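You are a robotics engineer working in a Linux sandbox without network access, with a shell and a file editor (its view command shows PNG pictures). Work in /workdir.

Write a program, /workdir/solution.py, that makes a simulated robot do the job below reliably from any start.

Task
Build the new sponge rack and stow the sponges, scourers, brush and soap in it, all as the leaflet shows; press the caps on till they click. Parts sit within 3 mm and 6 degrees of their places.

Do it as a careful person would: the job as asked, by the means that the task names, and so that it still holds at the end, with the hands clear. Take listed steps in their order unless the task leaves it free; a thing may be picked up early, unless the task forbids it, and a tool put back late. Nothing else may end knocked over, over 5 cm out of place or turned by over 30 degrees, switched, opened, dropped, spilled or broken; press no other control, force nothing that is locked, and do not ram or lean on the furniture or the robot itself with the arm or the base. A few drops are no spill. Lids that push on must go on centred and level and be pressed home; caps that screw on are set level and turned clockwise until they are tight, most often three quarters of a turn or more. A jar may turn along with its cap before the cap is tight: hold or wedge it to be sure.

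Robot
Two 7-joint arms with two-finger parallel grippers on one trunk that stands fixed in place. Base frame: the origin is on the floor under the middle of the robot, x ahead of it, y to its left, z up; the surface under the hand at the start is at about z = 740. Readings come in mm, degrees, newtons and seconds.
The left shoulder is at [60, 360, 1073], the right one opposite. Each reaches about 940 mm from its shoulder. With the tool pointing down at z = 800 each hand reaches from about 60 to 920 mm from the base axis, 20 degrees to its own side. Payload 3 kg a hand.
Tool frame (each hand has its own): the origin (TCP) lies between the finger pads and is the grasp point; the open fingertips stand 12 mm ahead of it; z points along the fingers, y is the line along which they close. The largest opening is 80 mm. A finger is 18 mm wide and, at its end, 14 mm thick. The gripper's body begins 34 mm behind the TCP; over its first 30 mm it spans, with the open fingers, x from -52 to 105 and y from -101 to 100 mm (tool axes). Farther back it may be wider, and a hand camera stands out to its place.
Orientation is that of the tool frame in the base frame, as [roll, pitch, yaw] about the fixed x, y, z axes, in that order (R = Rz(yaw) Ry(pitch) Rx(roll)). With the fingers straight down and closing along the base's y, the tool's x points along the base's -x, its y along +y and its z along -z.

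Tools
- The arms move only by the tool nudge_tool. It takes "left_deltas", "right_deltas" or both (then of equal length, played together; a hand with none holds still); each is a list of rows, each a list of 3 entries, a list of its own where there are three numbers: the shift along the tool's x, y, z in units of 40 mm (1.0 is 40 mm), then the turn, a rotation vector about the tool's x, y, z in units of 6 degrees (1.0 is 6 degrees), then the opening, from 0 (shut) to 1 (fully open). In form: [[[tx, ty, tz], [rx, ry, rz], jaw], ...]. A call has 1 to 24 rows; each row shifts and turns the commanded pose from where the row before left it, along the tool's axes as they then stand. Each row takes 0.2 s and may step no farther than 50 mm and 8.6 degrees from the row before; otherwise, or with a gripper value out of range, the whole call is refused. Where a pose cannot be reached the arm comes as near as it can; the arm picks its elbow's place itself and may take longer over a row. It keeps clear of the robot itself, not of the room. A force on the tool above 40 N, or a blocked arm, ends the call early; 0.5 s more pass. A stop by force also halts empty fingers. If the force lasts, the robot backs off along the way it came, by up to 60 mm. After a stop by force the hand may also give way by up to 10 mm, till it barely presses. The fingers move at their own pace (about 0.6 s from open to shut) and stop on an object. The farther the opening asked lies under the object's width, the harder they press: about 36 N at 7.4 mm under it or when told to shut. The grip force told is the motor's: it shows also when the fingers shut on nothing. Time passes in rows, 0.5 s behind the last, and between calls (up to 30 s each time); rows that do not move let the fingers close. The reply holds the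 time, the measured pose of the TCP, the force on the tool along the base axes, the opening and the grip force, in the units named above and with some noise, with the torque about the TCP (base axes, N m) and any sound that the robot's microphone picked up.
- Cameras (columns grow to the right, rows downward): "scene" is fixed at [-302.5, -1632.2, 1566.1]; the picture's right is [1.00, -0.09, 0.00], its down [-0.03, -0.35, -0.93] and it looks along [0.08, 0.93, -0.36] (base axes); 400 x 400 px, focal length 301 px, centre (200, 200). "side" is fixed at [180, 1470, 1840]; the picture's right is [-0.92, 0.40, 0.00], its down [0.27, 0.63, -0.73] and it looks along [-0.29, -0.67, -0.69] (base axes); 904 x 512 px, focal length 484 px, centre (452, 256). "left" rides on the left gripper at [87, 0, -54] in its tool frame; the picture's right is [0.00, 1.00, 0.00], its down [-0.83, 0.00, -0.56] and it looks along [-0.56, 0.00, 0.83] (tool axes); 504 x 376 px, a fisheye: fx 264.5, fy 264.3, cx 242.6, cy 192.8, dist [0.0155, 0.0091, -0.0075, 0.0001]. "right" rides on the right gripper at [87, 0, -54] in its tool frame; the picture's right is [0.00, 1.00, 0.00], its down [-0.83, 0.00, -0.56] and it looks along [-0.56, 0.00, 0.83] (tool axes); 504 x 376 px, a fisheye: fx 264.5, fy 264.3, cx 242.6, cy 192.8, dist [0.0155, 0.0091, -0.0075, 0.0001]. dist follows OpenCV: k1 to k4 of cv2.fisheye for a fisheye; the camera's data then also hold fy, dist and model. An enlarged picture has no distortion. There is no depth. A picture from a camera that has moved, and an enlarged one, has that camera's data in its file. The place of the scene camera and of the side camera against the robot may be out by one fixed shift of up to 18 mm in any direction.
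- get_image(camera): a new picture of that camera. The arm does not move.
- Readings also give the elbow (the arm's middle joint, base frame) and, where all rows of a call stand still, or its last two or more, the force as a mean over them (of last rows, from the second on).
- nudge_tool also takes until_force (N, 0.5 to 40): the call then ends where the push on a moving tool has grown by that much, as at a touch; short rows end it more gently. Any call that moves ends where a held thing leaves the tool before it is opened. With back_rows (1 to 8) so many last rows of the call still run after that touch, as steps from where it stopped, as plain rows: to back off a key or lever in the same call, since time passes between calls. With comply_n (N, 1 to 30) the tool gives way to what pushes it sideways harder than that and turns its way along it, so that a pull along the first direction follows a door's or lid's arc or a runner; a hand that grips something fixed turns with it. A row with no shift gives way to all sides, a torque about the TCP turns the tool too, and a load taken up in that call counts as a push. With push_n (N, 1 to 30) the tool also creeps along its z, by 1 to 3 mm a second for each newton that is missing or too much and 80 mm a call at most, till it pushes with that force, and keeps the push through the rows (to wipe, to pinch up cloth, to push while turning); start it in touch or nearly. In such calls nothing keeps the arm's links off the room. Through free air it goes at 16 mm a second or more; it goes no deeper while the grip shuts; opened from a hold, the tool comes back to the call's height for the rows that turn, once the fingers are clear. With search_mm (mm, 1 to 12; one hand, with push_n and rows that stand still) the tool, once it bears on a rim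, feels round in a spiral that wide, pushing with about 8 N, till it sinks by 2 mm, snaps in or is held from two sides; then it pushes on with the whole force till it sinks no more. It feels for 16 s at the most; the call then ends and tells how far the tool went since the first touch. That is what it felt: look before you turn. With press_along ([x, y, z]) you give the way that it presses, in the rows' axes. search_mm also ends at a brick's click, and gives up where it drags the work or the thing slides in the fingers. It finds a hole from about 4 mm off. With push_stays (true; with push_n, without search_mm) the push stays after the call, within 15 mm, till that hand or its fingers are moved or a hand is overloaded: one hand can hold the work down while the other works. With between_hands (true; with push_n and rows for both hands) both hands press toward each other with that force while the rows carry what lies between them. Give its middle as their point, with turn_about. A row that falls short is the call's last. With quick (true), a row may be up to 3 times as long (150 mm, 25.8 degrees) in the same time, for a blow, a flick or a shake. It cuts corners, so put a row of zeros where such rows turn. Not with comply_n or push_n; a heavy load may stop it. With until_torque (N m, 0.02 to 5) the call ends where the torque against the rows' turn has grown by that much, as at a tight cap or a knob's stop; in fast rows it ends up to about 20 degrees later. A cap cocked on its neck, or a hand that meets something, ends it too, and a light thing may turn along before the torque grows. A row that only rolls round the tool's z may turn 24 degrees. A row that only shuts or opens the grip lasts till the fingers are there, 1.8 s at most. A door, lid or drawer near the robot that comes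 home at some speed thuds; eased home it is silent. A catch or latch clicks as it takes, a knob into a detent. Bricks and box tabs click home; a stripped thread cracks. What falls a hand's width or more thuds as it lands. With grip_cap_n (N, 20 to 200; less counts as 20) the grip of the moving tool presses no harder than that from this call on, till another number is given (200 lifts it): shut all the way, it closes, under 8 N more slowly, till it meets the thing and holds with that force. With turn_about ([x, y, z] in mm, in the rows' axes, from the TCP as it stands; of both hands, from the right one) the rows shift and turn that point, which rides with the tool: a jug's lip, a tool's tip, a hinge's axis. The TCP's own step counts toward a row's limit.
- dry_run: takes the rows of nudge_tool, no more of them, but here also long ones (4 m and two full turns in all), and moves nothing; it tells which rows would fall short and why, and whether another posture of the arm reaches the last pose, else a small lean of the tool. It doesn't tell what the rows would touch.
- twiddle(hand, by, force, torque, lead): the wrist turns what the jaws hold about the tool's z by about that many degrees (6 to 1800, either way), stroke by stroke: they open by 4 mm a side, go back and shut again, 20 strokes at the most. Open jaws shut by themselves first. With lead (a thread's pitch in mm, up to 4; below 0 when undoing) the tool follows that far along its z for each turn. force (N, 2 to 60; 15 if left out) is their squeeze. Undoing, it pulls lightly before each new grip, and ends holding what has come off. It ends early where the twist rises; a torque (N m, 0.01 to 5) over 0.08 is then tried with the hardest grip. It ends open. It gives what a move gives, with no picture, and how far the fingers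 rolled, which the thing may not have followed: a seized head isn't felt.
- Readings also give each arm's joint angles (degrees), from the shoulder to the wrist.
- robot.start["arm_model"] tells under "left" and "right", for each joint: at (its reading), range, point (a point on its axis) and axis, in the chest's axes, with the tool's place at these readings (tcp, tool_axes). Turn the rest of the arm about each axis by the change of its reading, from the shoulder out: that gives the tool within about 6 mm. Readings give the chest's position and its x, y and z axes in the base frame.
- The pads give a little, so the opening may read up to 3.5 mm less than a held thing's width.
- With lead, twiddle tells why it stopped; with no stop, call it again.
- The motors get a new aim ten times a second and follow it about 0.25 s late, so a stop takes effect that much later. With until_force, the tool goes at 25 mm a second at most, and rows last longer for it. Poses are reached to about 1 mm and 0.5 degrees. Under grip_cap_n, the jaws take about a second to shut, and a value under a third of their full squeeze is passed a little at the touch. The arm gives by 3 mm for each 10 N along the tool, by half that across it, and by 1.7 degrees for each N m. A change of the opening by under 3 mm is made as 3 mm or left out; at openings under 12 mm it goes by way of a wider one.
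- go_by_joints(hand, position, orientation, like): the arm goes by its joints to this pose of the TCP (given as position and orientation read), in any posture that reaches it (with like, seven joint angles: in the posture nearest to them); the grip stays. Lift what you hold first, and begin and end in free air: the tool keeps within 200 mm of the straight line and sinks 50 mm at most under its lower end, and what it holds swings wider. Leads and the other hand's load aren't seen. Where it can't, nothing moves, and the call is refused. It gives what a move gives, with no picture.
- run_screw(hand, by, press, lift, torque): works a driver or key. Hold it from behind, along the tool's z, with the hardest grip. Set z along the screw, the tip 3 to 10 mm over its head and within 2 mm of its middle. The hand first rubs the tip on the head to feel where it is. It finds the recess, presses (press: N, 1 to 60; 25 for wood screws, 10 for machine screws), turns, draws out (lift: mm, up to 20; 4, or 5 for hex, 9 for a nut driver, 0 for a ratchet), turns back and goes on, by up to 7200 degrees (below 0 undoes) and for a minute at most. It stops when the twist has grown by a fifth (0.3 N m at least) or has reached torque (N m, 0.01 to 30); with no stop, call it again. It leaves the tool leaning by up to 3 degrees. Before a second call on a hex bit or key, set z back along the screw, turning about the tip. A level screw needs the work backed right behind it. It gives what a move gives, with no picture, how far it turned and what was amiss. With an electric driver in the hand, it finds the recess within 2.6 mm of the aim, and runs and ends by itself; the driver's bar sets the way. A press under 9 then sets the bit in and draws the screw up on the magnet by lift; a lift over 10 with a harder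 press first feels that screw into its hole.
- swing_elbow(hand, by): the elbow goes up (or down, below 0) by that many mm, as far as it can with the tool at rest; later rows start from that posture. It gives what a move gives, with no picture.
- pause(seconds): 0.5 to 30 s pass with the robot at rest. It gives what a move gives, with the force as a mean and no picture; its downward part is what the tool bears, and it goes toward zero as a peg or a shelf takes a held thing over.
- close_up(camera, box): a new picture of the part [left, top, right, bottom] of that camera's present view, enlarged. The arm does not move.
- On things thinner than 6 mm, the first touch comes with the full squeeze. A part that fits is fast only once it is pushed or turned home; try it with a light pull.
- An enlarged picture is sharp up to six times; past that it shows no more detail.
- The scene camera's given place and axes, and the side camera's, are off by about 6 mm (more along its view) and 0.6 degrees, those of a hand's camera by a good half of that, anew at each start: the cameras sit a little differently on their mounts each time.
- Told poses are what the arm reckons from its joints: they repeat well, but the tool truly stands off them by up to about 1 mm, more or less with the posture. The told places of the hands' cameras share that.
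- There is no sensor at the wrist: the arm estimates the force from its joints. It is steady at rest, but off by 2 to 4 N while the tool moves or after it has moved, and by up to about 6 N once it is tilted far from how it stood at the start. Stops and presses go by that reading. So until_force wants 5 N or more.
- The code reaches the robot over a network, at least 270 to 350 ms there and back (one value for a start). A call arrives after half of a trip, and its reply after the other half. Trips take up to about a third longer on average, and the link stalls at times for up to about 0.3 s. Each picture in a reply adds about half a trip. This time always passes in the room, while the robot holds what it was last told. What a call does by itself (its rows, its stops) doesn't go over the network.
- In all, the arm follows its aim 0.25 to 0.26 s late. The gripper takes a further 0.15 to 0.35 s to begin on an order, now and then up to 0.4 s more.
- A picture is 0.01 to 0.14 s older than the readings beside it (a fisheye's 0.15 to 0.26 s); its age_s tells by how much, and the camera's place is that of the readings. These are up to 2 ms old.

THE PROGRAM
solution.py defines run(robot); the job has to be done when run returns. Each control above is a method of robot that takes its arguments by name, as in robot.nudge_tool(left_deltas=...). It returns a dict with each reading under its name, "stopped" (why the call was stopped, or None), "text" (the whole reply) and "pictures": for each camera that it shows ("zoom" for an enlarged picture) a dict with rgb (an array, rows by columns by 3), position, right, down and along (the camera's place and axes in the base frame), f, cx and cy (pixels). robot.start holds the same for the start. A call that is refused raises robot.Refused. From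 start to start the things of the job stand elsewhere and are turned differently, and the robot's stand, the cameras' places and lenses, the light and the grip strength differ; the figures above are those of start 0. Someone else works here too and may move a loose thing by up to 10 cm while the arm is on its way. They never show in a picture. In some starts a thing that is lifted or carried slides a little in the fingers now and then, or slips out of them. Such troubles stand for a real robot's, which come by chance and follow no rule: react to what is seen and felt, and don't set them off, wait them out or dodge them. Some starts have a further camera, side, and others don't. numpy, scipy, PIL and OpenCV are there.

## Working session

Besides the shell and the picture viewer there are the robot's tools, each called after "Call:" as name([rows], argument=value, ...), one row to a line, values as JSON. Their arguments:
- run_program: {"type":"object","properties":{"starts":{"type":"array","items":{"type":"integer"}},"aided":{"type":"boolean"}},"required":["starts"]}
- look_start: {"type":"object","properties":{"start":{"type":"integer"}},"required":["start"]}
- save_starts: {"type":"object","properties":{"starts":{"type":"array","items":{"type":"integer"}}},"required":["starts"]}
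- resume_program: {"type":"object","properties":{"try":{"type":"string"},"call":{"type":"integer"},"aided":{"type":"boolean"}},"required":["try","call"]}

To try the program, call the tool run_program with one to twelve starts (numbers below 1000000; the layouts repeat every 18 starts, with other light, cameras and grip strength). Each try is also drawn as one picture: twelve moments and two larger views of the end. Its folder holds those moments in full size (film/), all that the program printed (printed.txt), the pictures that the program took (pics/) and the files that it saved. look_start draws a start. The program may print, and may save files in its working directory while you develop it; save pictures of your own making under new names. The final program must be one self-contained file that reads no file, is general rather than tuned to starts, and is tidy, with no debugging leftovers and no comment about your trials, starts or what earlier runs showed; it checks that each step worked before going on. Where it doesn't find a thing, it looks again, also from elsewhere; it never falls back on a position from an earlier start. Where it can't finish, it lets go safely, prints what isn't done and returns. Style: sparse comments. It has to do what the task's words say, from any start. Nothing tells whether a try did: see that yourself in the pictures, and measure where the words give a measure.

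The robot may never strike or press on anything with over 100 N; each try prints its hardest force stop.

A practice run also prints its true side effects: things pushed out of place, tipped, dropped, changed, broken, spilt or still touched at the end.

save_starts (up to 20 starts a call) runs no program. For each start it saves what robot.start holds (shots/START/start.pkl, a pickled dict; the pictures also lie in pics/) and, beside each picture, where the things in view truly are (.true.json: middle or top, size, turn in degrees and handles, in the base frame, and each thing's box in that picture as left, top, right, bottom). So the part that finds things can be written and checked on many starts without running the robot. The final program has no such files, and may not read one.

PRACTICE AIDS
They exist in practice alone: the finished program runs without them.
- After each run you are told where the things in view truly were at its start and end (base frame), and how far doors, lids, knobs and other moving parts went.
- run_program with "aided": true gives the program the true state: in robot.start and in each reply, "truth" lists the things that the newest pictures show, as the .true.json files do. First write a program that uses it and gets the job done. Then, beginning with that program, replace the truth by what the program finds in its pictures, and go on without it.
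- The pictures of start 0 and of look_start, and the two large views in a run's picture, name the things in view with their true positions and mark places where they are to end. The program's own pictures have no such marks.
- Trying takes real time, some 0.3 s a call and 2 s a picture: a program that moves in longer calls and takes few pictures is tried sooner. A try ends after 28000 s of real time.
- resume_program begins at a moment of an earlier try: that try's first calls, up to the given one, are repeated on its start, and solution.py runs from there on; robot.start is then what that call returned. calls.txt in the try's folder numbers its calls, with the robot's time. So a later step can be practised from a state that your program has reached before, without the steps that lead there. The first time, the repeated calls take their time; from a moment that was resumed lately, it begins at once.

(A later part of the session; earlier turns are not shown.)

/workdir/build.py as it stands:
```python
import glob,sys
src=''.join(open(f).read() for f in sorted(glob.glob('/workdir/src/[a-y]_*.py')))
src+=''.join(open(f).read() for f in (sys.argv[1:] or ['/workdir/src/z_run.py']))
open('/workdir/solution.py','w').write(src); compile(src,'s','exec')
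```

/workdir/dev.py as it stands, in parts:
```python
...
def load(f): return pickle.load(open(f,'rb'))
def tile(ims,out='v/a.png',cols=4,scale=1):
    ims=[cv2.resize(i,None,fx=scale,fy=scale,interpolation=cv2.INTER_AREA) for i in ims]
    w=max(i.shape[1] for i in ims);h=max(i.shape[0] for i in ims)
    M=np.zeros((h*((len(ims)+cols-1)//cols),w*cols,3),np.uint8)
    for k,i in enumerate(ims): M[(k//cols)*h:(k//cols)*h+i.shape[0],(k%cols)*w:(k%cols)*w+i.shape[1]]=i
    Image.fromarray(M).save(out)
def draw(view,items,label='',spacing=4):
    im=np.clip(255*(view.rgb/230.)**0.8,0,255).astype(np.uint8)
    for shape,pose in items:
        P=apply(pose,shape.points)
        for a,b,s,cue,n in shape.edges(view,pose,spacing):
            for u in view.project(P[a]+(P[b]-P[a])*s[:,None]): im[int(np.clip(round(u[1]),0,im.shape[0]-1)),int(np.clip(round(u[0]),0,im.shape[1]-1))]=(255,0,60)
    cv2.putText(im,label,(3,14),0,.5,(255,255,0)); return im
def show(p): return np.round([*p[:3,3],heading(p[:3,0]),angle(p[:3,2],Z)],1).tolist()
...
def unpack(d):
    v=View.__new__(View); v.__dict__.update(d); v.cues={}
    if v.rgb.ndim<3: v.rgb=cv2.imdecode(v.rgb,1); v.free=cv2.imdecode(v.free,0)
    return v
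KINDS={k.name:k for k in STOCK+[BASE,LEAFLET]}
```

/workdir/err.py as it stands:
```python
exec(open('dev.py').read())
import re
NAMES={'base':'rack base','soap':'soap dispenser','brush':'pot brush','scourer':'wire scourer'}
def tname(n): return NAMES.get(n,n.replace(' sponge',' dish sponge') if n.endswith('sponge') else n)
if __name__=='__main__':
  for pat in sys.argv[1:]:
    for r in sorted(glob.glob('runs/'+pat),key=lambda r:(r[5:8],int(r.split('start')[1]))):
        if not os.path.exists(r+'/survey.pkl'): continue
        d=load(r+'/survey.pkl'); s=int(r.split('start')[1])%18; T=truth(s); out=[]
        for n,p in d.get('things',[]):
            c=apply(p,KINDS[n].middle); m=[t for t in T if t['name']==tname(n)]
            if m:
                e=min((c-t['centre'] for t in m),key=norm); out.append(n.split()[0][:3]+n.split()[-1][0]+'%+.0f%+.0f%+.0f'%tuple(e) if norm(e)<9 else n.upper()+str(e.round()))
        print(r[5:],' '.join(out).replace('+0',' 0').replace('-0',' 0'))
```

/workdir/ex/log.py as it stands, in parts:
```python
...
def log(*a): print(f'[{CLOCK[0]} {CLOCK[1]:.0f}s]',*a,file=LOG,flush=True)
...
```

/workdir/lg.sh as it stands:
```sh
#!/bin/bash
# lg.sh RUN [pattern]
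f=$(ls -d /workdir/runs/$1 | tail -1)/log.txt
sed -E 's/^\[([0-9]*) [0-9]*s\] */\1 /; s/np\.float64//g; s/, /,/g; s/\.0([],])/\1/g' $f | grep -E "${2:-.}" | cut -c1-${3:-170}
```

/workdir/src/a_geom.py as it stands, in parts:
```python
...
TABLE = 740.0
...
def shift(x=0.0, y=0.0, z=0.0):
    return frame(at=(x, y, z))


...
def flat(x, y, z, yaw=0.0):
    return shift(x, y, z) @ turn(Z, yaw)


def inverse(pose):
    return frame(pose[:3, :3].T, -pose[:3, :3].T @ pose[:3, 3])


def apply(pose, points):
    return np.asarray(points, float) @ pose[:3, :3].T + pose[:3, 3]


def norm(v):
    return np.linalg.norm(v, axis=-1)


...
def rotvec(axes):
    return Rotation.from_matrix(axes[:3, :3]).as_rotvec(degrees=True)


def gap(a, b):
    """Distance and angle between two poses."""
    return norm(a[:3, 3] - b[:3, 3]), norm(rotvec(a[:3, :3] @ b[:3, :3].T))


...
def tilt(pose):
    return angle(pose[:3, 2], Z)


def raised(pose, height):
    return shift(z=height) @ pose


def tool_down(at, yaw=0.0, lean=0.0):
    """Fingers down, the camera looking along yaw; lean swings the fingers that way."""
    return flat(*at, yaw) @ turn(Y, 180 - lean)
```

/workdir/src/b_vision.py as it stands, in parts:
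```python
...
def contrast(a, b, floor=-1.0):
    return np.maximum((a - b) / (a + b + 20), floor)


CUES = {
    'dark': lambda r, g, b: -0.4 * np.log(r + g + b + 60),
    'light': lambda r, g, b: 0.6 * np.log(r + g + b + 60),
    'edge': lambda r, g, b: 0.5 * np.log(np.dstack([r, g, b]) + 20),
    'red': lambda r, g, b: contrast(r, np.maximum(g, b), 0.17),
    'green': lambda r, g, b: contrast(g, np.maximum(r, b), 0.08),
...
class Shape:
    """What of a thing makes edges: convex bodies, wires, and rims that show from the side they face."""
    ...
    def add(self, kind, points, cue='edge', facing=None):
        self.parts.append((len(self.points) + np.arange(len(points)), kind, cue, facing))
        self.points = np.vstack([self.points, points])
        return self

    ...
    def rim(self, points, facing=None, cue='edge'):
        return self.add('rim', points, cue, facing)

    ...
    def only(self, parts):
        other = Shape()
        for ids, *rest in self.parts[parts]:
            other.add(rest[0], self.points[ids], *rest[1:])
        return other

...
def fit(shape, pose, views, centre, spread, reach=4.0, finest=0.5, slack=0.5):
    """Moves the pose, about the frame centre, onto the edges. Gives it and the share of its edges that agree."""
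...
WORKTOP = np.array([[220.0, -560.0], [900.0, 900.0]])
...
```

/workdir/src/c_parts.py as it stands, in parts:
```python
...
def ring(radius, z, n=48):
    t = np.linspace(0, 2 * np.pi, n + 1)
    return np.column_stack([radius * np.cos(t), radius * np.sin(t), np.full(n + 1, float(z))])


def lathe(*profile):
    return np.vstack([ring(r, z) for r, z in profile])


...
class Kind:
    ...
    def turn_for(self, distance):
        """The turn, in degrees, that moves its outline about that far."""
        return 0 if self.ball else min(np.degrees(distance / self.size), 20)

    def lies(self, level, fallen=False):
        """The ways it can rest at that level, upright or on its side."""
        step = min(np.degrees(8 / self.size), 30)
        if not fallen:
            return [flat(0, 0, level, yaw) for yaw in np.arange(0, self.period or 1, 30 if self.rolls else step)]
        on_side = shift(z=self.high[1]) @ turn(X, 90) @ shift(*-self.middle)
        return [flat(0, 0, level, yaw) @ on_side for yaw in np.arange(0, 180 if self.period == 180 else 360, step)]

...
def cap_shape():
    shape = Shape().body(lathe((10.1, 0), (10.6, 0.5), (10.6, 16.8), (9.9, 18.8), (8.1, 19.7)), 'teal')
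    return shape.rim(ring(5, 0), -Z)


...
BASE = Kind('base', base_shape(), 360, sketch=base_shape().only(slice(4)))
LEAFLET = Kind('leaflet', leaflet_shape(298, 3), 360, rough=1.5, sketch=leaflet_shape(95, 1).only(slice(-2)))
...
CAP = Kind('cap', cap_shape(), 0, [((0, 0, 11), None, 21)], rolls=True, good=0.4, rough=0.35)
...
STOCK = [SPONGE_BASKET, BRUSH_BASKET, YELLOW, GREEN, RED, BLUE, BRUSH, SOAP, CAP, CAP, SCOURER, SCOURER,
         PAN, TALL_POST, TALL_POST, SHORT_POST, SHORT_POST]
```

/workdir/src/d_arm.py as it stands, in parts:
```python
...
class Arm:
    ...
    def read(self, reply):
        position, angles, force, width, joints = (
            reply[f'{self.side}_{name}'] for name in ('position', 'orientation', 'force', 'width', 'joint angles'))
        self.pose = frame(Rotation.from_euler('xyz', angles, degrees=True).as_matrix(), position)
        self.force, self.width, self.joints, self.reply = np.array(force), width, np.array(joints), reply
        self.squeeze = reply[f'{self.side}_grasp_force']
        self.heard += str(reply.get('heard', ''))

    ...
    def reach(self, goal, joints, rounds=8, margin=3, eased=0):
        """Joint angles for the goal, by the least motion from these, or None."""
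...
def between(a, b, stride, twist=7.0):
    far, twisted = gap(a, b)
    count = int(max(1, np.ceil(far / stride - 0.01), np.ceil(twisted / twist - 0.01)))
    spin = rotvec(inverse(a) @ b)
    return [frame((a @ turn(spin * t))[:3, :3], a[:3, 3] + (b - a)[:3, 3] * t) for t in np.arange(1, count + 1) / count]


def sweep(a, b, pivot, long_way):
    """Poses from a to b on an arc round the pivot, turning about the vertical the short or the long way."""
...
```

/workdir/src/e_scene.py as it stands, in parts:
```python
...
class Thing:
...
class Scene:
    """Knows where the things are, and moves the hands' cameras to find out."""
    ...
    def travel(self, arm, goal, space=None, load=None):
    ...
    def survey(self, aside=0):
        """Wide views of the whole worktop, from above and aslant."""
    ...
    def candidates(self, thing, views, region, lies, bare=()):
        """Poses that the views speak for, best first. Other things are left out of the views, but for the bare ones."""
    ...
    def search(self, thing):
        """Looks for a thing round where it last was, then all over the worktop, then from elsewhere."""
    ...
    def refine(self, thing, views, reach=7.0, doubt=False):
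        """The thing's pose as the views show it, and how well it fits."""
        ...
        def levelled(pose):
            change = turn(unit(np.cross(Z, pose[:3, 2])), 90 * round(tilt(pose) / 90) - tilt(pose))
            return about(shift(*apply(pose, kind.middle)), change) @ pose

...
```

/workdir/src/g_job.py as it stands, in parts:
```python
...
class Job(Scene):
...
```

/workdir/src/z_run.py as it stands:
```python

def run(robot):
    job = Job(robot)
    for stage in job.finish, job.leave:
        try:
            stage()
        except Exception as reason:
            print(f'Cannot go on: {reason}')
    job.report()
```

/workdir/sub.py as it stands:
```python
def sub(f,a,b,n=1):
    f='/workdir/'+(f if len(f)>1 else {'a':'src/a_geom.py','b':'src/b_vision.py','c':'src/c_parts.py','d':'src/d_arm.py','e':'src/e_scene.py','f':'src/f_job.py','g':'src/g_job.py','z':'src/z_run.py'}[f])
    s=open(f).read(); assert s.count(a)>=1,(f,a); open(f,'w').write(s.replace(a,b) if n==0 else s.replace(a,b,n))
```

View /workdir/v/a.png

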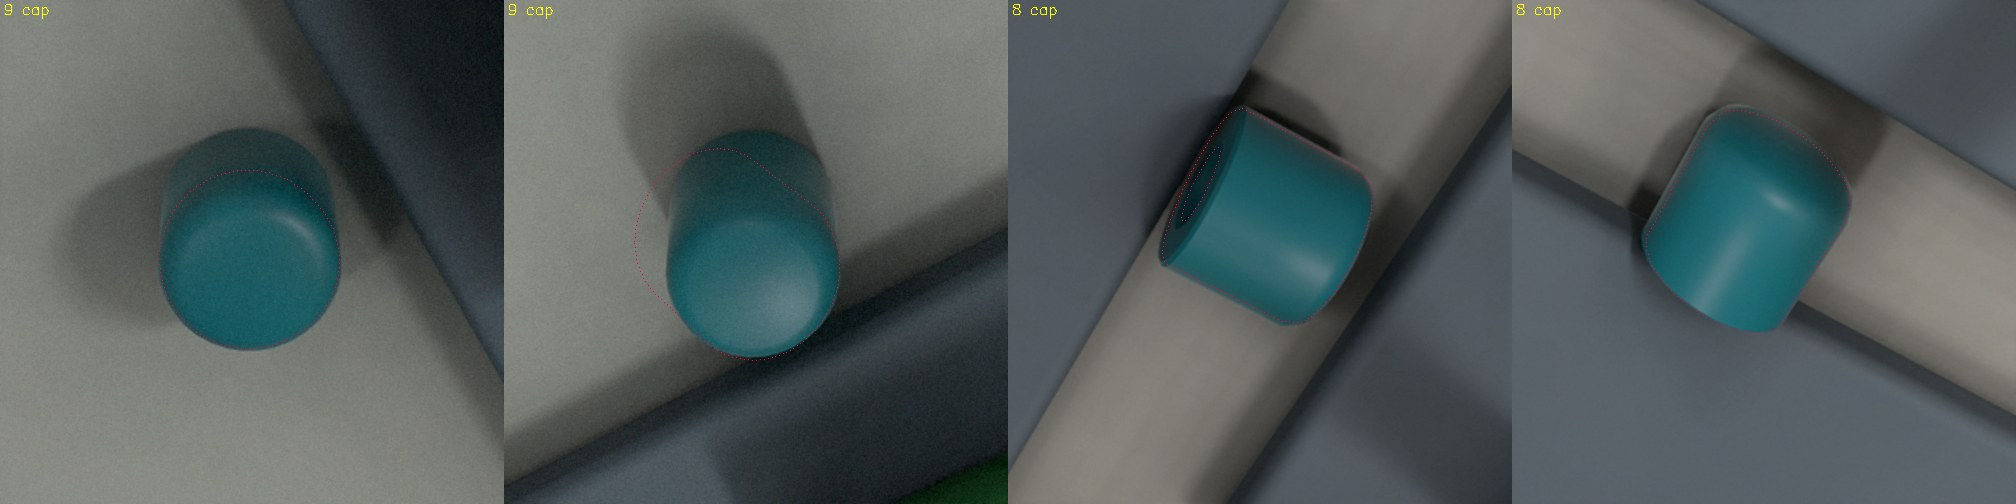

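```bash
cd /workdir; sed -n '/^82[0-8] /p' runs/019_start6/joints.txt | cut -c1-150;  ./lg.sh 019_start16 'STOCK' 1500; ./lg.sh 019_start16 | sed -n '/advance soap 0/,$p' | cut -c1-150 | head -32; ./lg.sh 019_start16 'TROUB|MISS|SEARCH|SLID|DETOUR|FAILED' 150 | uniq | head
```

```text
820 nudge_tool left [419.5, -185.0, 937.8] [-179.7, 12.8, -174.5] [21.8, 31.1, 41.5, 105.7, -41.5, 51.6, 90.3] [1.3, 0.2, 0.5] 80.0 0.1
821 nudge_tool left [266.1, -307.1, 840.8] [-179.9, 14.5, 179.8] [29.3, 66.1, 64.1, 89.4, -78.2, 71.6, 112.6] [0.5, 1.7, -2.1] 80.0 0.1
822 nudge_tool left [264.5, -304.8, 839.8] [179.9, 15.0, 179.2] [29.2, 65.8, 63.9, 90.2, -78.5, 71.5, 112.7] [0.2, -0.7, -1.2] 80.0 0.0
823 nudge_tool left [263.9, -305.6, 839.9] [179.9, 14.9, 179.2] [29.3, 65.8, 63.9, 90.1, -78.5, 71.5, 112.8] [1.9, 0.4, -0.7] 45.0 0.1
825 nudge_tool left [265.0, -306.0, 839.8] [179.7, 15.4, 179.2] [29.7, 65.7, 63.7, 89.8, -78.6, 71.8, 112.7] [0.1, 1.3, -0.4] 45.0 0.0
826 nudge_tool left [265.2, -305.7, 818.7] [179.7, 15.4, 179.2] [30.5, 67.1, 61.9, 89.3, -79.6, 70.2, 113.3] [-0.5, 0.2, 0.0] 45.0 0.0
828 nudge_tool left [265.2, -305.6, 818.7] [179.7, 15.4, 178.7] [30.5, 67.0, 61.9, 89.4, -79.7, 70.1, 112.9] [-0.6, -0.1, -1.3] 80.0 0.1
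193 STOCK [('base',[518.9,91.9,738.6,-89,0]),('leaflet',[639,111.5,739.7,-91.7,0]),('sponge basket',[443.9,348.3,750.3,5.3,0]),('brush basket',[428.5,504.2,751.1,0.1,0]),('yellow sponge',[359.8,-179.8,749.3,3.6,0]),('green sponge',[491,-359.8,747,57.7,7]),('red sponge',[399.9,-271.3,749.3,91.2,0]),('blue sponge',[480.1,-194,749.1,97.3,0]),('brush',[283.6,-275.8,745,-0.8,16.5]),('soap',[631.3,-295.8,759.3,90.2,90]),('cap',[340.4,-338.8,748.8,0.7,0]),('cap',[337.4,-77.3,750.5,-179.1,90]),('scourer',[577.2,-126,747.8,0,0]),('scourer',[646,-216.1,738,0,0]),('drip pan',[332.6,99.2,748.6,89.8,0]),('tall post',[406.2,-6,748.4,-1,0]),('tall post',[405.7,205,748.7,-0.6,0]),('short post',[405.9,55.1,748.5,-0.1,0]),('short post',[405.8,145.1,748.9,3.3,0])] mats [([446,-423,750,0,0],[226,137]),([437.8,408.7,750,5.4,0],[159,125]),([360,99,750,90,0],[151,74]),([454,-210,750,0,0],[158,130])] cpu 129
741 == advance soap 0
741 plan soap right  slant 30->60 yaw 0->-200 grip [1,2,86] open 41 goal [518.9,177.8,871,-89.2,0] 0.4s
749 rearrange right [-19,5,73,109,-19,62,61]
751 rearranged right [40,-6,8,121,1,65,48]
753 refine brush basket [519.9,91.1,869.1,-89.3,0] 0.72 [-0.2,0.3,0.3] f143
758 refine soap [632,-295.8,759.1,90.2,90] 0.65 [0.6,-0.1,-0.2] f144
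758 plan soap right DETOUR slant 30->60 yaw -180->-194 grip [2,1,86] open 34 goal [551.1,-174.9,750,135,0] 3.0s
761 refine soap [632.5,-295.8,759.3,90.2,90] 0.74 [0.5,-0,0.2] f145
761 refine soap [632.1,-295.8,759.2,90.2,90] 0.66 [-0.4,0,-0.1] f146
764 fit soap 0.64 [-0.2,0,-0.1] [-0,0,-0.1] f147
767 picked width 21.1 27.0
768 TRUE soap dispenser in tool [-29.8,0.1,19.6] est [-27.6,0,19.9] 91.0 90
768 grip soap [0.6] best 0.60 [-0.3,-0.1,0] [-0,0.1,0.1] f148
770 TRUE soap dispenser in tool [-29,-0.1,20.4] est [-31,0.1,21.9] 151.0 0
770 grip SLID soap [0.45] best 0.45 [0,-0.1,-3.9] [-0.1,-0,-0] f149
773 release [-3.  -0.2 -0.2] width 21.1 thing [551.8,-174.6,749.3,135.1,0.3]
778 == advance soap 1
778 plan soap right  slant 0->0 yaw 15->-209 grip [0,0,88] open 41 goal [518.8,178.1,871,-89.3,0] 0.9s
782 refine brush basket [520.8,90.9,868.7,-89.2,0] 0.65 [0.9,-0.2,-0.4] f150
786 refine soap [552.2,-171.8,749.6,132,5.1] 0.16 [4.8,1.3,0.1] f151
786 SEARCH soap
798 cand soap [[565.3,-161.3,748.7,141.2,0.4]] 1s
802 refine soap [564.5,-160.9,748.9,140.2,0] 0.83 [-0.9,0.1,0.2] f152
802 plan soap right  slant 0->0 yaw 20->-209 grip [0,0,88] open 41 goal [519.6,177.9,871,-89.2,0] 0.8s
805 refine soap [564.1,-160.8,749.8,139.5,0] 0.84 [-0.4,0.1,0.9] f153
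805 refine soap [564.4,-160.8,749.4,139.7,0] 0.82 [0.2,-0.1,-0.4] f154
808 fit soap 0.68 [-0.2,0.4,0.1] [0,0,-0] f155
811 picked width 21.2 26.0
812 TRUE soap dispenser in tool [-1.7,0.1,35] est [-0.7,0,36.1] 140.0 1
812 grip soap [0.47] best 0.47 [0.3,-0.3,0.5] [-0.4,-0.4,0] f156
813 right in row 3 (right hand): the held thing left the tool; the commanded pose   [563.4,-159.7,957.3] [-0.7,0.5,0.8] 9.6
813 TROUBLE in advance the right arm was stopped: stopped in row 3 (right hand): the held thing left the tool; the commanded pose is now the measured 
419 grip SLID green sponge [0.57] best 0.57 [0.5,1.3,-1.9] [1.8,-1.1,-0.2] f73
741 TROUBLE in pick the left arm fell short
758 plan soap right DETOUR slant 30->60 yaw -180->-194 grip [2,1,86] open 34 goal [551.1,-174.9,750,135,0] 3.0s
770 grip SLID soap [0.45] best 0.45 [0,-0.1,-3.9] [-0.1,-0,-0] f149
786 SEARCH soap
813 TROUBLE in advance the right arm was stopped: stopped in row 3 (right hand): the held thing left the tool; the commanded pose is now the measured 
814 SEARCH soap
1057 TROUBLE in search the soap is not to be found
1073 SEARCH soap
1292 TROUBLE in plan no hand can bring the soap to its place
```

```bash
cd /workdir; cat > stat.py <<'E'
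import glob,re,sys,collections
D=collections.defaultdict(list)
for pat in sys.argv[1:]:
  for f in sorted(glob.glob(f'runs/{pat}/log.txt')):
    L=open(f).read().split('\n')
    for i,l in enumerate(L):
        m=re.search(r'refine (.*?) \[.*?\] (\d\.\d\d)',l)
        if m:
            nxt=L[i+1]; tag='placed' if 'SITS' in nxt or 'MISS' in nxt else 'lost' if 'SEARCH' in nxt else 'other'
            D[m[1],tag].append(float(m[2]))
        m=re.search(r'\] +(fit|grip)( SLID)? ([a-z ]+?) \[?(\d\.\d+)',l)
        if m and m[3]!='other': D[m[3],m[1]].append(float(m[4]))
import numpy as np
for k in sorted({k for k,_ in D}):
    print('%-14s'%k,' | '.join('%s n%d %s med %.2f'%(t,len(D[k,t]),sorted(D[k,t])[:3],np.median(D[k,t])) for t in ('placed','other','fit','grip') if D[k,t]).replace('0.','.'))
E
mv stat.py shares.py; python shares.py '017*' '019_start[456]' '019_start1[12]'; cat t13.py | head -30
```

```text
base           other n24 [.39, .41, .45] med .51
blue sponge    placed n6 [.85, .88, .88] med .89 | other n27 [.76, .81, .81] med .87 | fit n6 [.85, .88, .88] med .89 | grip n12 [.67, .71, .76] med .83
brush          placed n4 [.65, .73, .74] med .73 | other n41 [.56, .61, .66] med .74 | fit n11 [.68, .84, .84] med .85 | grip n4 [.58, .61, .63] med .62
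brush basket   placed n4 [.53, .55, .56] med .56 | other n56 [.49, .56, .6] med .71 | fit n4 [.42, .54, .54] med .54 | grip n8 [.34, .4, .43] med .46
cap            placed n11 [.54, .64, .68] med .81 | other n36 [.52, .6, .6] med .83 | fit n7 [.46, .6, .69] med .79 | grip n14 [.39, .42, .44] med .70
drip pan       placed n8 [.63, .81, .82] med .84 | other n37 [.75, .77, .8] med .89 | fit n9 [.3, .38, .55] med .82 | grip n17 [.31, .36, .41] med .74
green sponge   placed n4 [.8, .85, .91] med .88 | other n21 [.74, .76, .81] med .89 | fit n4 [.9, .95, .97] med .96 | grip n6 [.89, .9, .92] med .93
red sponge     placed n7 [.86, .9, .9] med .91 | other n35 [.0, .84, .85] med .93 | fit n8 [.63, .81, .84] med .91 | grip n13 [.6, .8, .86] med .93
scourer        placed n19 [.77, .77, .78] med .81 | other n59 [.61, .73, .74] med .84 | fit n15 [.53, .55, .55] med .83 | grip n30 [.61, .68, .73] med .82
short post     placed n14 [.7, .7, .71] med .73 | other n77 [.54, .54, .56] med .74 | fit n14 [.53, .55, .58] med .60 | grip n28 [.67, .67, .69] med .82
soap           placed n6 [.23, .58, .68] med .69 | other n21 [.15, .58, .62] med .70 | fit n4 [.52, .6, .66] med .63 | grip n8 [.42, .45, .47] med .56
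sponge basket  placed n7 [.51, .52, .53] med .58 | other n62 [.46, .47, .49] med .66 | fit n7 [.59, .63, .65] med .65 | grip n14 [.37, .42, .45] med .49
tall post      placed n8 [.73, .74, .82] med .84 | other n53 [.62, .64, .65] med .74 | fit n8 [.71, .73, .78] med .80 | grip n16 [.65, .7, .73] med .81
yellow sponge  placed n7 [.8, .83, .87] med .90 | other n33 [.79, .79, .81] med .90 | fit n8 [.93, .94, .96] med .96 | grip n14 [.65, .7, .95] med .97
exec(open('err.py').read().split("if __name__")[0])
S=Scene.__new__(Scene); S.unblocked=lambda t,v:v
from collections import defaultdict
R=defaultdict(list); t0=time.time(); n0=0
for r in sorted(glob.glob('runs/01[67]_start[0-3]')):
    s=int(r.split('start')[1]); T=truth(s)
    for sh,n in re.findall(r'refine .*\] (\d\.\d\d) .* f(\d+)',open(r+'/log.txt').read()):
        name,pose,guess,vs=load(f'{r}/f{int(n):03d}.pkl')
        if len(vs)!=2 or name=='cap' and 0: continue
        k=KINDS[name]; p,s2=S.refine(Thing(k,guess),[unpack(v) for v in vs],7.0,k.rolls and pose[2,3]<760); n0+=1
        c0,c1=apply(pose,k.middle),apply(p,k.middle); R[name].append((float(sh),s2))
        if (norm(c0-c1)>1.2 or abs(tilt(p)-tilt(pose))>1.5) and name!='scourer': print(r[5:],n,name,show(pose),sh,show(p),round(s2,2))
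for k,v in R.items(): print(k,len(v),np.mean(v,0).round(2),np.min(v,0).round(2))
print((time.time()-t0)/n0)
```

```bash
cd /workdir; sed -n '296,330p' src/b_vision.py; cat > t16.py <<'E'
exec(open('dev.py').read())
name,pose,guess,vs=load('runs/019_start12/f009.pkl'); vs=[unpack(v) for v in vs]; k=CAP
print(show(guess)); ims=[]
for g in guess, flat(493,-159,739.5):
  for near in 7,3,1.4:
    spread=[near]*3+[k.turn_for(near)]*3
    p,s=fit(k.shape,g,vs,shift(*apply(g,k.middle)),spread,near,k.rough); print(near,show(p),round(s,2))
    if near==7: ims+=[draw(v,[(k.shape,p)]) for v in vs]
tile(ims)
v=vs[0]; print(v.rgb[100:200:6,250].tolist(), v.detail)
E
python t16.py
```

```text
    ways = np.round(heading(normals.T) / 45).astype(int) % 8
    return 1 / (np.bincount(ways, minlength=8)[ways] + 4)


def fit(shape, pose, views, centre, spread, reach=4.0, finest=0.5, slack=0.5):
    """Moves the pose, about the frame centre, onto the edges. Gives it and the share of its edges that agree."""
    def place(v):
        return varied(centre, v) @ inverse(centre) @ pose

    v, share = adjust([(shape, view, place, slack) for view in views], spread, reach, finest)
    return place(v), share


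# ---------------------------------------------------------------- searching the worktop

CELL = 2.0
WORKTOP = np.array([[220.0, -560.0], [900.0, 900.0]])


def grid(region, z, cell=CELL):
    x, y = np.meshgrid(*(np.arange(a, b, cell) for a, b in np.transpose(region)), indexing='ij')
    return np.dstack([x, y, np.full_like(x, z)])


def edge_maps(view, cue, pixels):
    """For 16 headings, where an edge that faces that way stands out in a plan of the picture."""
    plan = view.cue(cue, pixels, 0.3 * CELL * view.detail).reshape(*pixels.shape[:2], -1)
    gx, gy = np.gradient(plan, axis=(0, 1))
    seen = view.shows(pixels)
    maps = np.empty((16, *seen.shape), np.float32)
    for k, t in enumerate(np.arange(16, dtype=np.float32) * np.pi / 8):
        fall, across = -gx * np.cos(t) - gy * np.sin(t), norm(gx * np.sin(t) - gy * np.cos(t))
        fall = (norm(fall) if cue == 'edge' else fall[..., 0]) - across
        strength = np.clip(fall / (0.08 if cue == 'edge' else 0.05), 0, 1).astype(np.float32) * seen
        strength = cv2.GaussianBlur(cv2.dilate(strength, np.ones((3, 3))), (0, 0), 0.8)
[491.4, -158.4, 742.1, -2.4, 2.7]
7 [492.7, -159.1, 739.0, -3.9, 10.3] 0.61
3 [490.1, -158.8, 739.1, -3.0, 5.0] 0.65
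1.4 [490.6, -158.2, 739.7, -2.6, 2.0] 0.6
7 [492.6, -159.2, 738.9, -1.5, 10.1] 0.61
3 [490.2, -158.7, 738.7, -0.1, 4.4] 0.66
1.4 [493.8, -159.1, 739.8, -0.1, 0.9] 0.21
[[63, 64, 61], [63, 66, 64], [59, 62, 60], [58, 61, 57], [57, 61, 57], [23, 35, 34], [22, 34, 35], [22, 36, 35], [21, 33, 33], [21, 31, 32], [21, 37, 38], [17, 35, 36], [19, 40, 43], [5, 32, 33], [11, 41, 45], [13, 48, 53], [10, 47, 52]] 8.177971459562164
```

View /workdir/v/a.png

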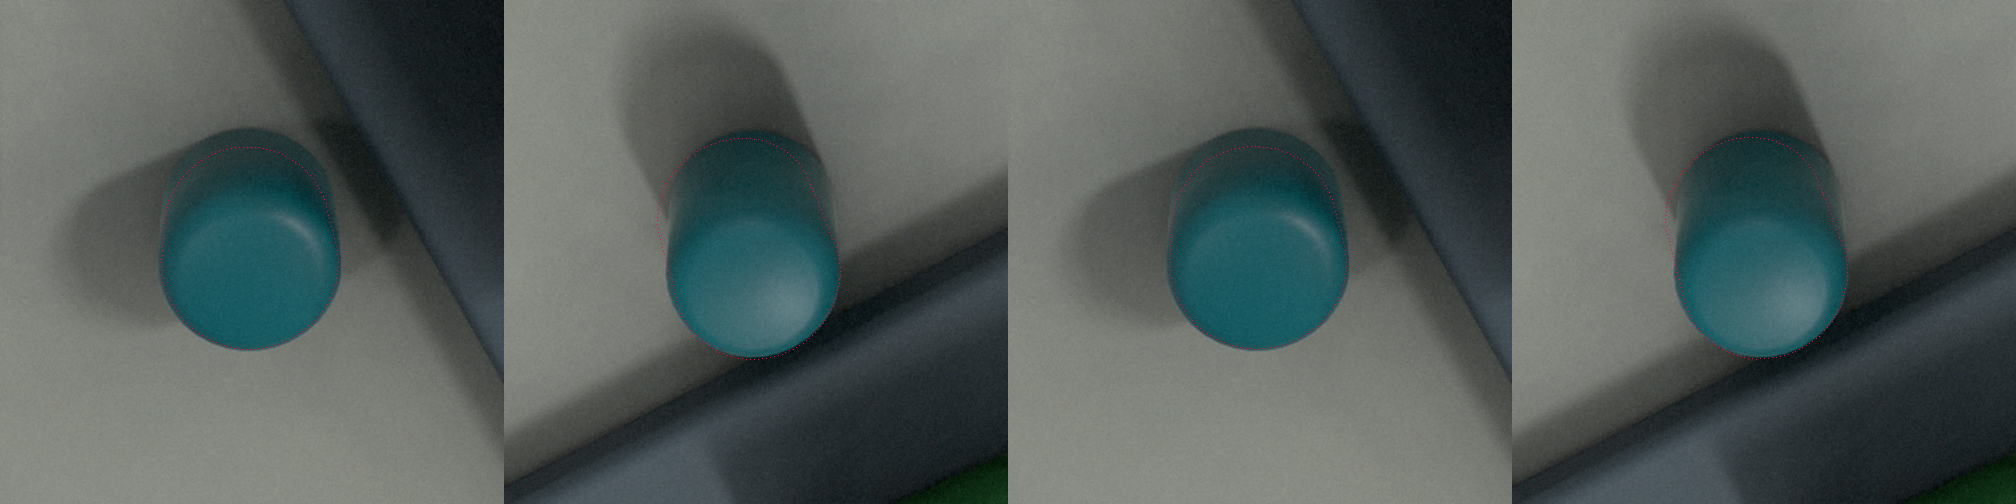

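```bash
cd /workdir; cat > t17.py <<'E'
exec(open('dev.py').read())
import re
S=Scene.__new__(Scene); S.unblocked=lambda t,v:v
t=lambda r,g,b: contrast(np.minimum(g,b),r)
V={'A':lambda r,g,b: np.maximum(t(r,g,b),.17),'B':lambda r,g,b: np.maximum(t(r,g,b),.07),'D':lambda r,g,b: np.sqrt(np.maximum(t(r,g,b),.07)),'E':lambda r,g,b: 0.3*np.log(np.maximum(t(r,g,b),.08))}
R={k:[] for k in V}
for r in sorted(glob.glob('runs/01[679]_start*')):
    if not os.path.exists(r+'/log.txt'): continue
    for name,sh,n in re.findall(r'refine (cap) .*\] (\d\.\d\d) .* f(\d+)',open(r+'/log.txt').read()):
        name,pose,guess,vs=load(f'{r}/f{int(n):03d}.pkl')
        if len(vs)!=2: continue
        k=KINDS[name]; s=f'{r[5:]} {n} {sh}'
        for key,f in V.items():
            CUES['teal']=f
            p,s2=S.refine(Thing(k,guess),[unpack(v) for v in vs],7.0,pose[2,3]<770); R[key].append(s2)
            s+=' | %.1f %.0f %.2f'%(apply(p,k.hull)[:,2].min(),tilt(p),s2)
        print(s,flush=True)
print({k:(np.mean(v).round(2),np.min(v).round(2)) for k,v in R.items()})
E
time python t17.py
```

```text
016_start0 8 0.90 | 747.8 0 0.96 | 747.9 0 0.90 | 747.1 5 0.75 | 746.7 11 0.72
016_start0 9 0.59 | 738.6 90 0.59 | 738.8 90 0.85 | 738.8 90 0.90 | 738.9 90 0.91
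016_start1 8 0.83 | 748.9 0 0.83 | 749.2 0 0.86 | 748.0 4 0.89 | 750.1 0 0.76
016_start1 9 0.77 | 736.5 82 0.76 | 736.8 82 0.82 | 737.0 83 0.85 | 737.3 86 0.88
017_start2 8 0.81 | 748.3 0 0.81 | 747.7 4 0.80 | 747.5 6 0.73 | 747.4 7 0.69
017_start2 9 0.52 | 738.9 90 0.50 | 738.8 90 0.77 | 738.9 90 0.81 | 738.9 90 0.81
017_start2 108 0.97 | 749.5 0 0.97 | 749.6 0 0.98 | 748.4 4 0.74 | 748.2 5 0.71
017_start2 114 0.81 | 899.9 0 0.82 | 900.1 0 0.94 | 900.2 0 0.91 | 900.2 0 0.79
017_start2 116 0.64 | 738.6 90 0.64 | 739.1 90 0.85 | 739.3 90 0.88 | 739.1 90 0.84
017_start2 122 0.82 | 900.0 0 0.83 | 900.2 0 0.93 | 900.3 0 0.81 | 900.4 0 0.78
017_start2 187 0.68 | 897.9 0 0.68 | 898.5 0 0.79 | 898.6 0 0.77 | 898.2 0 0.77
017_start2 188 0.82 | 898.2 0 0.82 | 898.6 0 0.83 | 898.7 0 0.75 | 898.8 0 0.76
017_start3 8 0.76 | 748.3 0 0.77 | 748.5 0 0.82 | 748.6 0 0.72 | 748.6 0 0.67
017_start3 9 0.88 | 748.8 0 0.88 | 749.0 0 0.97 | 748.8 0 1.00 | 748.9 0 1.00
017_start3 113 0.82 | 749.3 0 0.82 | 748.2 4 0.81 | 748.4 5 0.76 | 748.1 4 0.75
017_start3 119 0.54 | 899.7 0 0.54 | 899.9 0 0.74 | 900.0 0 0.72 | 900.0 0 0.73
017_start3 121 0.94 | 749.5 0 0.94 | 749.6 0 0.82 | 749.7 0 0.80 | 749.7 0 0.79
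017_start3 127 0.73 | 900.3 0 0.73 | 900.5 0 0.91 | 900.7 0 0.82 | 900.7 0 0.80
017_start3 176 0.70 | 898.7 0 0.74 | 898.9 0 0.78 | 898.9 0 0.79 | 898.7 0 0.79
017_start3 177 0.64 | 898.6 0 0.63 | 899.1 0 0.78 | 898.9 0 0.76 | 898.9 0 0.77
017_start4 8 0.76 | 736.9 11 0.76 | 737.1 8 0.76 | 738.3 0 0.70 | 738.4 0 0.66
019_start11 8 0.84 | 748.8 0 0.84 | 748.4 3 0.85 | 748.3 5 0.83 | 747.6 9 0.76
019_start11 9 0.95 | 749.2 0 0.95 | 748.3 5 0.81 | 748.4 5 0.73 | 748.4 6 0.70
019_start12 8 0.60 | 739.2 90 0.60 | 739.5 90 0.82 | 739.8 90 0.82 | 739.8 90 0.83
019_start12 9 0.67 | 735.8 28 0.67 | 739.9 0 0.77 | 740.0 0 0.78 | 740.0 0 0.78
019_start12 123 0.77 | 738.9 90 0.77 | 739.3 90 0.91 | 739.5 90 0.89 | 739.5 90 0.91
019_start12 129 0.87 | 899.6 0 0.87 | 899.7 0 0.95 | 899.9 0 0.88 | 899.9 0 0.65
019_start16 8 0.77 | 748.8 0 0.77 | 749.1 0 0.91 | 749.2 0 0.84 | 748.2 4 0.81
019_start16 9 0.58 | 739.9 90 0.58 | 739.7 90 0.86 | 739.8 90 0.92 | 739.9 90 0.95
019_start16 110 0.79 | 739.4 90 0.79 | 739.8 90 0.90 | 739.8 90 0.91 | 739.9 90 0.94
019_start16 116 0.81 | 899.9 0 0.81 | 900.1 0 0.79 | 900.1 0 0.76 | 900.2 0 0.75
019_start16 118 0.81 | 749.1 0 0.81 | 749.4 0 0.75 | 748.6 4 0.78 | 748.5 5 0.73
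019_start16 124 0.87 | 900.0 0 0.87 | 900.0 0 0.84 | 900.2 0 0.77 | 900.3 0 0.76
019_start16 161 0.81 | 898.8 0 0.81 | 899.0 0 0.89 | 899.1 0 0.86 | 899.2 0 0.81
019_start16 162 0.94 | 898.3 0 0.94 | 898.7 0 0.77 | 898.1 4 0.76 | 898.1 5 0.72
019_start4 8 0.62 | 736.6 15 0.62 | 737.0 9 0.68 | 737.2 8 0.69 | 737.2 8 0.66
019_start4 9 0.65 | 738.3 90 0.65 | 738.5 90 0.78 | 738.6 90 0.80 | 738.6 90 0.79
019_start5 8 0.82 | 749.0 0 0.82 | 748.6 0 0.96 | 747.6 4 0.83 | 747.5 4 0.80
019_start5 9 0.85 | 748.6 0 0.85 | 748.9 0 0.82 | 748.7 0 0.81 | 748.0 6 0.77
019_start6 8 0.93 | 748.3 0 0.93 | 749.0 0 0.77 | 748.9 0 0.78 | 749.3 0 0.72
019_start6 9 0.83 | 748.8 0 0.83 | 748.9 0 0.76 | 748.1 5 0.73 | 748.1 5 0.72
019_start6 126 0.98 | 749.0 0 0.98 | 749.1 0 0.76 | 748.2 5 0.73 | 748.2 5 0.70
019_start6 132 0.82 | 900.1 0 0.82 | 900.3 0 0.97 | 900.4 0 0.82 | 900.4 0 0.82
019_start6 134 0.99 | 749.2 0 0.99 | 749.3 0 0.82 | 748.4 5 0.75 | 748.1 8 0.70
019_start6 140 0.84 | 900.0 0 0.84 | 900.2 0 0.80 | 900.1 0 0.74 | 900.2 0 0.75
{'A': (np.float64(0.79), np.float64(0.5)), 'B': (np.float64(0.84), np.float64(0.68)), 'D': (np.float64(0.8), np.float64(0.69)), 'E': (np.float64(0.78), np.float64(0.65))}
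real	1m53.430s
user	1m50.504s
sys	0m0.262s
```

```bash
cd /workdir; python - <<'E'
from sub import sub
sub('e',"askew = gap(pose, levelled(pose))[1] / np.degrees(kind.rough / kind.size)","askew = gap(pose, levelled(pose))[1] / (3 if kind is CAP else np.degrees(kind.rough / kind.size))")
E
sed -i "s/^V=.*/V={f:(lambda r,g,b,f=f: np.maximum(t(r,g,b),f)) for f in (.07,.095,.12)}/" t17.py; sed -i 's/        print(s,flush=True)/        if re.search(r" ([1-9]|[1-8][0-9]) 0|\\| \\S+ \\d+ 0\\.[0-6]",s[len(r):]): print(s)/' t17.py; time python t17.py
```

```text
016_start1 9 0.77 | 736.8 82 0.82 | 736.7 82 0.80 | 736.7 82 0.80
017_start2 9 0.52 | 738.8 90 0.77 | 738.7 90 0.75 | 738.7 90 0.69
017_start3 113 0.82 | 749.2 0 0.68 | 749.3 0 0.79 | 749.0 0 0.89
017_start3 119 0.54 | 899.9 0 0.74 | 899.8 0 0.68 | 899.8 0 0.62
017_start3 177 0.64 | 899.1 0 0.78 | 899.1 0 0.71 | 899.0 0 0.67
017_start4 8 0.76 | 737.1 8 0.76 | 737.1 8 0.74 | 736.9 11 0.77
019_start11 9 0.95 | 749.2 0 0.65 | 749.2 0 0.84 | 749.2 0 0.92
019_start12 8 0.60 | 739.5 90 0.82 | 739.4 90 0.78 | 739.4 90 0.69
019_start4 8 0.62 | 737.0 9 0.68 | 736.9 10 0.66 | 736.6 13 0.68
{0.07: (np.float64(0.83), np.float64(0.65)), 0.095: (np.float64(0.83), np.float64(0.66)), 0.12: (np.float64(0.83), np.float64(0.62))}
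real	1m26.013s
user	1m24.216s
sys	0m0.233s
```

```bash
cd /workdir; cat > t16.py <<'E'
exec(open('dev.py').read())
S=Scene.__new__(Scene); S.unblocked=lambda t,v:v
CUES['teal']=lambda r,g,b: contrast(np.minimum(g,b),r,.1); ims=[]
for f in '019_start4/f008','016_start1/f009':
  name,pose,guess,vs=load(f'runs/{f}.pkl'); vs=[unpack(v) for v in vs]; k=CAP
  p,s=S.refine(Thing(k,guess),vs,7.0,True); print(show(p),s)
  ims+=[draw(v,[(k.shape,p)],spacing=3) for v in vs]
tile(ims)
E
python t16.py
```

```text
[375.3, -355.9, 738.6, 0.4, 10.3] 0.6517787862708697
[263.3, -113.5, 747.1, 94.4, 81.7] 0.8197516158791314
```

View /workdir/v/a.png

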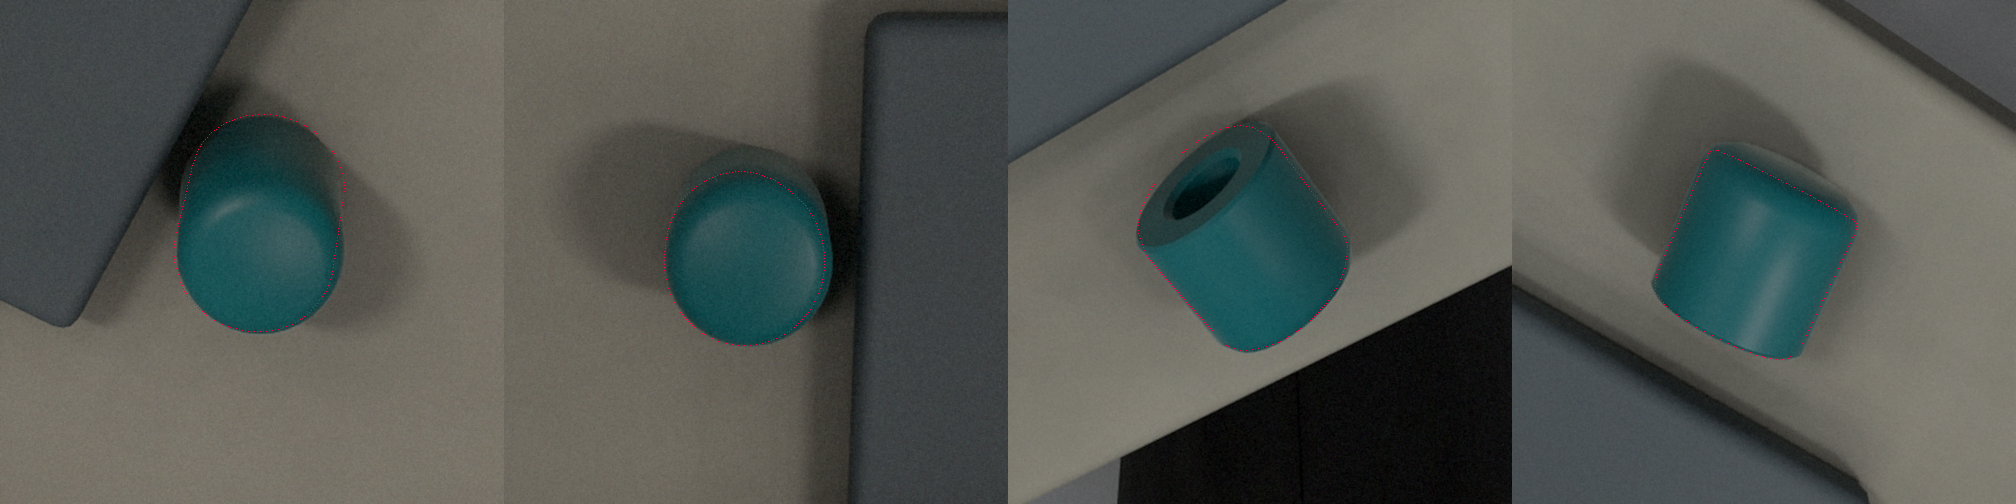

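```bash
cd /workdir; cat > t17.py <<'E'
exec(open('dev.py').read())
import re
S=Scene.__new__(Scene); S.unblocked=lambda t,v:v
t=lambda r,g,b: contrast(np.minimum(g,b),r)
body=lathe((10.1, 0), (10.6, 0.5), (10.6, 16.8), (9.9, 18.8), (8.1, 19.7))
both=Shape().body(body,'teal').add('wire',body,'edge').rim(ring(5,0),-Z)
mix=Shape().body(body,'cap').rim(ring(5,0),-Z)
V={'both17':(both,.17),'both11':(both,.11)}
R={k:[] for k in V}
for r in sorted(glob.glob('runs/01[679]_start*')):
    if not os.path.exists(r+'/log.txt'): continue
    for name,sh,n in re.findall(r'refine (cap) .*\] (\d\.\d\d) .* f(\d+)',open(r+'/log.txt').read()):
        name,pose,guess,vs=load(f'{r}/f{int(n):03d}.pkl')
        if len(vs)!=2: continue
        k=KINDS[name]; s=f'{r[5:]} {n} {sh}'; odd=0
        for key,(shape,f) in V.items():
            CUES['teal']=lambda r,g,b: np.maximum(t(r,g,b),f); k.shape=shape
            p,s2=S.refine(Thing(k,guess),[unpack(v) for v in vs],7.0,pose[2,3]<770); R[key].append(s2)
            d=norm(apply(p,k.middle)-apply(pose,k.middle))
            s+=' | %.1f %.0f %.2f d%.1f'%(apply(p,k.hull)[:,2].min(),tilt(p),s2,d); odd|=round(tilt(p))%90!=0 or s2<.62 or d>1
        if odd: print(s,flush=True)
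print({k:(np.mean(v).round(2),np.min(v).round(2)) for k,v in R.items()})
E
time python t17.py
```

```text
016_start1 9 0.77 | 736.8 83 0.73 d0.1 | 738.2 90 0.78 d1.4
017_start2 187 0.68 | 898.6 0 0.75 d1.0 | 898.6 0 0.82 d1.0
017_start4 8 0.76 | 737.4 7 0.73 d0.6 | 737.3 8 0.77 d0.4
019_start12 9 0.67 | 739.7 0 0.63 d2.3 | 739.8 0 0.72 d2.3
019_start4 8 0.62 | 737.0 12 0.68 d0.4 | 737.3 7 0.70 d0.7
{'both17': (np.float64(0.83), np.float64(0.63)), 'both11': (np.float64(0.88), np.float64(0.68))}
real	1m29.766s
user	1m28.095s
sys	0m0.201s
```

```bash
cd /workdir; cat t14.py; python - <<'E'
from sub import sub
sub('e',"(3 if kind is CAP","(5 if kind is CAP")
sub('c',"""    shape = Shape().body(lathe((10.1, 0), (10.6, 0.5), (10.6, 16.8), (9.9, 18.8), (8.1, 19.7)), 'teal')
    return shape.rim(ring(5, 0), -Z)
""","""    body = lathe((10.1, 0), (10.6, 0.5), (10.6, 16.8), (9.9, 18.8), (8.1, 19.7))
    return Shape().body(body, 'teal').rim(ring(5, 0), -Z).add('wire', body)
""")
sub('c',"rolls=True, good=0.4, rough=0.35)","rolls=True, good=0.5, rough=0.35,\n           sketch=cap_shape().only(slice(2)))")
sub('c',"None, 42)], rolls=True,\n","None, 42)], rolls=True, good=0.45,\n")
sub('c',"None, 25)], rolls=True)","None, 25)], rolls=True, good=0.45)")
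sub('e',"share > 0.6 * kind.good:","share > 0.45 * kind.good:")
sub('e',"(0.7 if thing.placed else 1)","(0.8 if thing.placed else 1)")
E
```

```text
exec(open('dev.py').read())
import resource
def mem(s): print(s,resource.getrusage(resource.RUSAGE_SELF).ru_maxrss//1024,'MB','%.0fs'%time.process_time())
mem('import')
d=load('runs/017_start2/survey.pkl'); views=[unpack(v) for v in d['views']]; mem('views')
S=Scene.__new__(Scene); S.base,S.leaflet=Thing(BASE),Thing(LEAFLET); S.stock=[Thing(k) for k in STOCK]; S.measure=lambda t:True
lies=[flat(0,0,TABLE,y) for y in range(-123,-56,3)]
S.base.pose=S.candidates(S.base,views,WORKTOP,lies)[0]; mem('base')
S.leaflet.pose=S.candidates(S.leaflet,views,S.base.centre[:2]+[[60,-150],[260,150]],lies)[0]; mem('leaflet')
for t in S.stock: S.find(t,views); mem(t.kind.name)
old=dict()
for n,p in d['things']: old.setdefault(n,[]).append(apply(p,KINDS[n].middle))
print([(t.kind.name,round(min(norm(t.centre-c) for c in old[t.kind.name]))) for t in S.known()])
```

```bash
cd /workdir; cat > t18.py <<'E'
exec(open('dev.py').read())
t=lambda r,g,b: contrast(np.minimum(g,b),r)
for r in sorted(glob.glob('runs/01[679]_start*/survey.pkl')):
  d=load(r)
  if 'things' not in d: continue
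  views=[unpack(v) for v in d['views']]; s=r[5:16]
  for f in map(float,sys.argv[1:]):
    CUES['teal']=lambda r,g,b: np.maximum(t(r,g,b),f)
    for v in views: v.cues.clear()
    S=Scene.__new__(Scene); S.base,S.leaflet=Thing(BASE),Thing(LEAFLET); S.stock=[Thing(k) for k in STOCK]
    for th,(n,p) in zip([S.base,S.leaflet]+S.stock,d['things']): th.pose=p
    true={th:th.centre for th in S.stock}; poses={th:th.pose for th in S.stock}
    for th in S.stock[7:]: th.pose=None
    s+=f' | {f}'
    for th in S.stock[7:9]:
        k=th.kind; lies=[l for w in (False,True) for l in k.lies(TABLE+7,w)]
        c=S.candidates(th,views,WORKTOP,lies)
        s+=' '+k.name+str([min(99,round(min(norm(apply(p,k.middle)-true[o]) for o in true if o.kind is k))) for p in c]).replace(' ','')
        th.pose=poses[th]
  print(s,flush=True)
E
time python t18.py .17 .11
```

```text
016_start0/ | 0.17 soap[2] cap[2,7,17] | 0.11 soap[2] cap[2,6,17]
016_start1/ | 0.17 soap[2,99,99] cap[4,2] | 0.11 soap[2,99,99] cap[4,2]
017_start2/ | 0.17 soap[2] cap[2,3,19,99] | 0.11 soap[2] cap[2,3,19,99]
017_start3/ | 0.17 soap[1,99,99] cap[1,1] | 0.11 soap[1,99,99] cap[1,1]
019_start11 | 0.17 soap[] cap[2,3] | 0.11 soap[] cap[2,3]
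019_start12 | 0.17 soap[2,99,99] cap[4,7,18] | 0.11 soap[2,99,99,99] cap[4,5,18]
019_start16 | 0.17 soap[5] cap[5,5,19] | 0.11 soap[5,37] cap[6,5,19]
019_start4/ | 0.17 soap[1,99,99] cap[4,6,19] | 0.11 soap[1,99,99,99] cap[4,6,19]
019_start5/ | 0.17 soap[1,99,99,99] cap[1,2] | 0.11 soap[1,99,99,99] cap[1,2]
019_start6/ | 0.17 soap[3,99,99,99,99,99] cap[4,3] | 0.11 soap[3,99,99,99,99] cap[4,3]
real	3m33.738s
user	3m20.088s
sys	0m8.858s
```

```bash
cd /workdir; python - <<'E'
from sub import sub
sub('b',"contrast(np.minimum(g, b), r, 0.17)","contrast(np.minimum(g, b), r, 0.11)")
E
cat > ex/e6.py <<'E'
def run(robot):
    S=Job(robot); S.floor=TABLE+130; out=[]
    f=open('dry.txt','w')
    for arm in S.arms:
        S.use(arm); s=arm.sign
        S.travel(arm,tool_down((450,s*100,1000),-s*30))
        for x,y,yaw,lean in itertools.product((270,330,400,500),(0,-150,-250,-330),(-60,0,-120),(0,15)):
            if lean and x>330: continue
            goal=tool_down((x,s*y,780),s*yaw,lean); top=raised(goal,120)
            poses=sweep(arm.aim,top,arm.shoulder,False)+between(top,goal,30)
            j=arm.joints; J=[]
            for p in poses:
                j=arm.reach(p,j) if j is not None else None
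                J.append(j)
            use=poses if len(poses)<=24 else [poses[int(k)] for k in np.linspace(0,len(poses)-1,24)]
            rows=[]; a=arm.aim
            for p in use:
                st=inverse(a)@p; a=p; rows.append([(st[:3,3]/40).tolist(),(rotvec(st)/6).tolist(),1])
            r=robot.dry_run(**{arm.side+'_deltas':rows})
            print(arm.side,x,y,yaw,lean,len(rows),None if j is None else j.round().tolist(),r['text'][:330].replace('\n',' '),file=f,flush=True)
E
python build.py ex/e6.py
```

```text
(no output)
```

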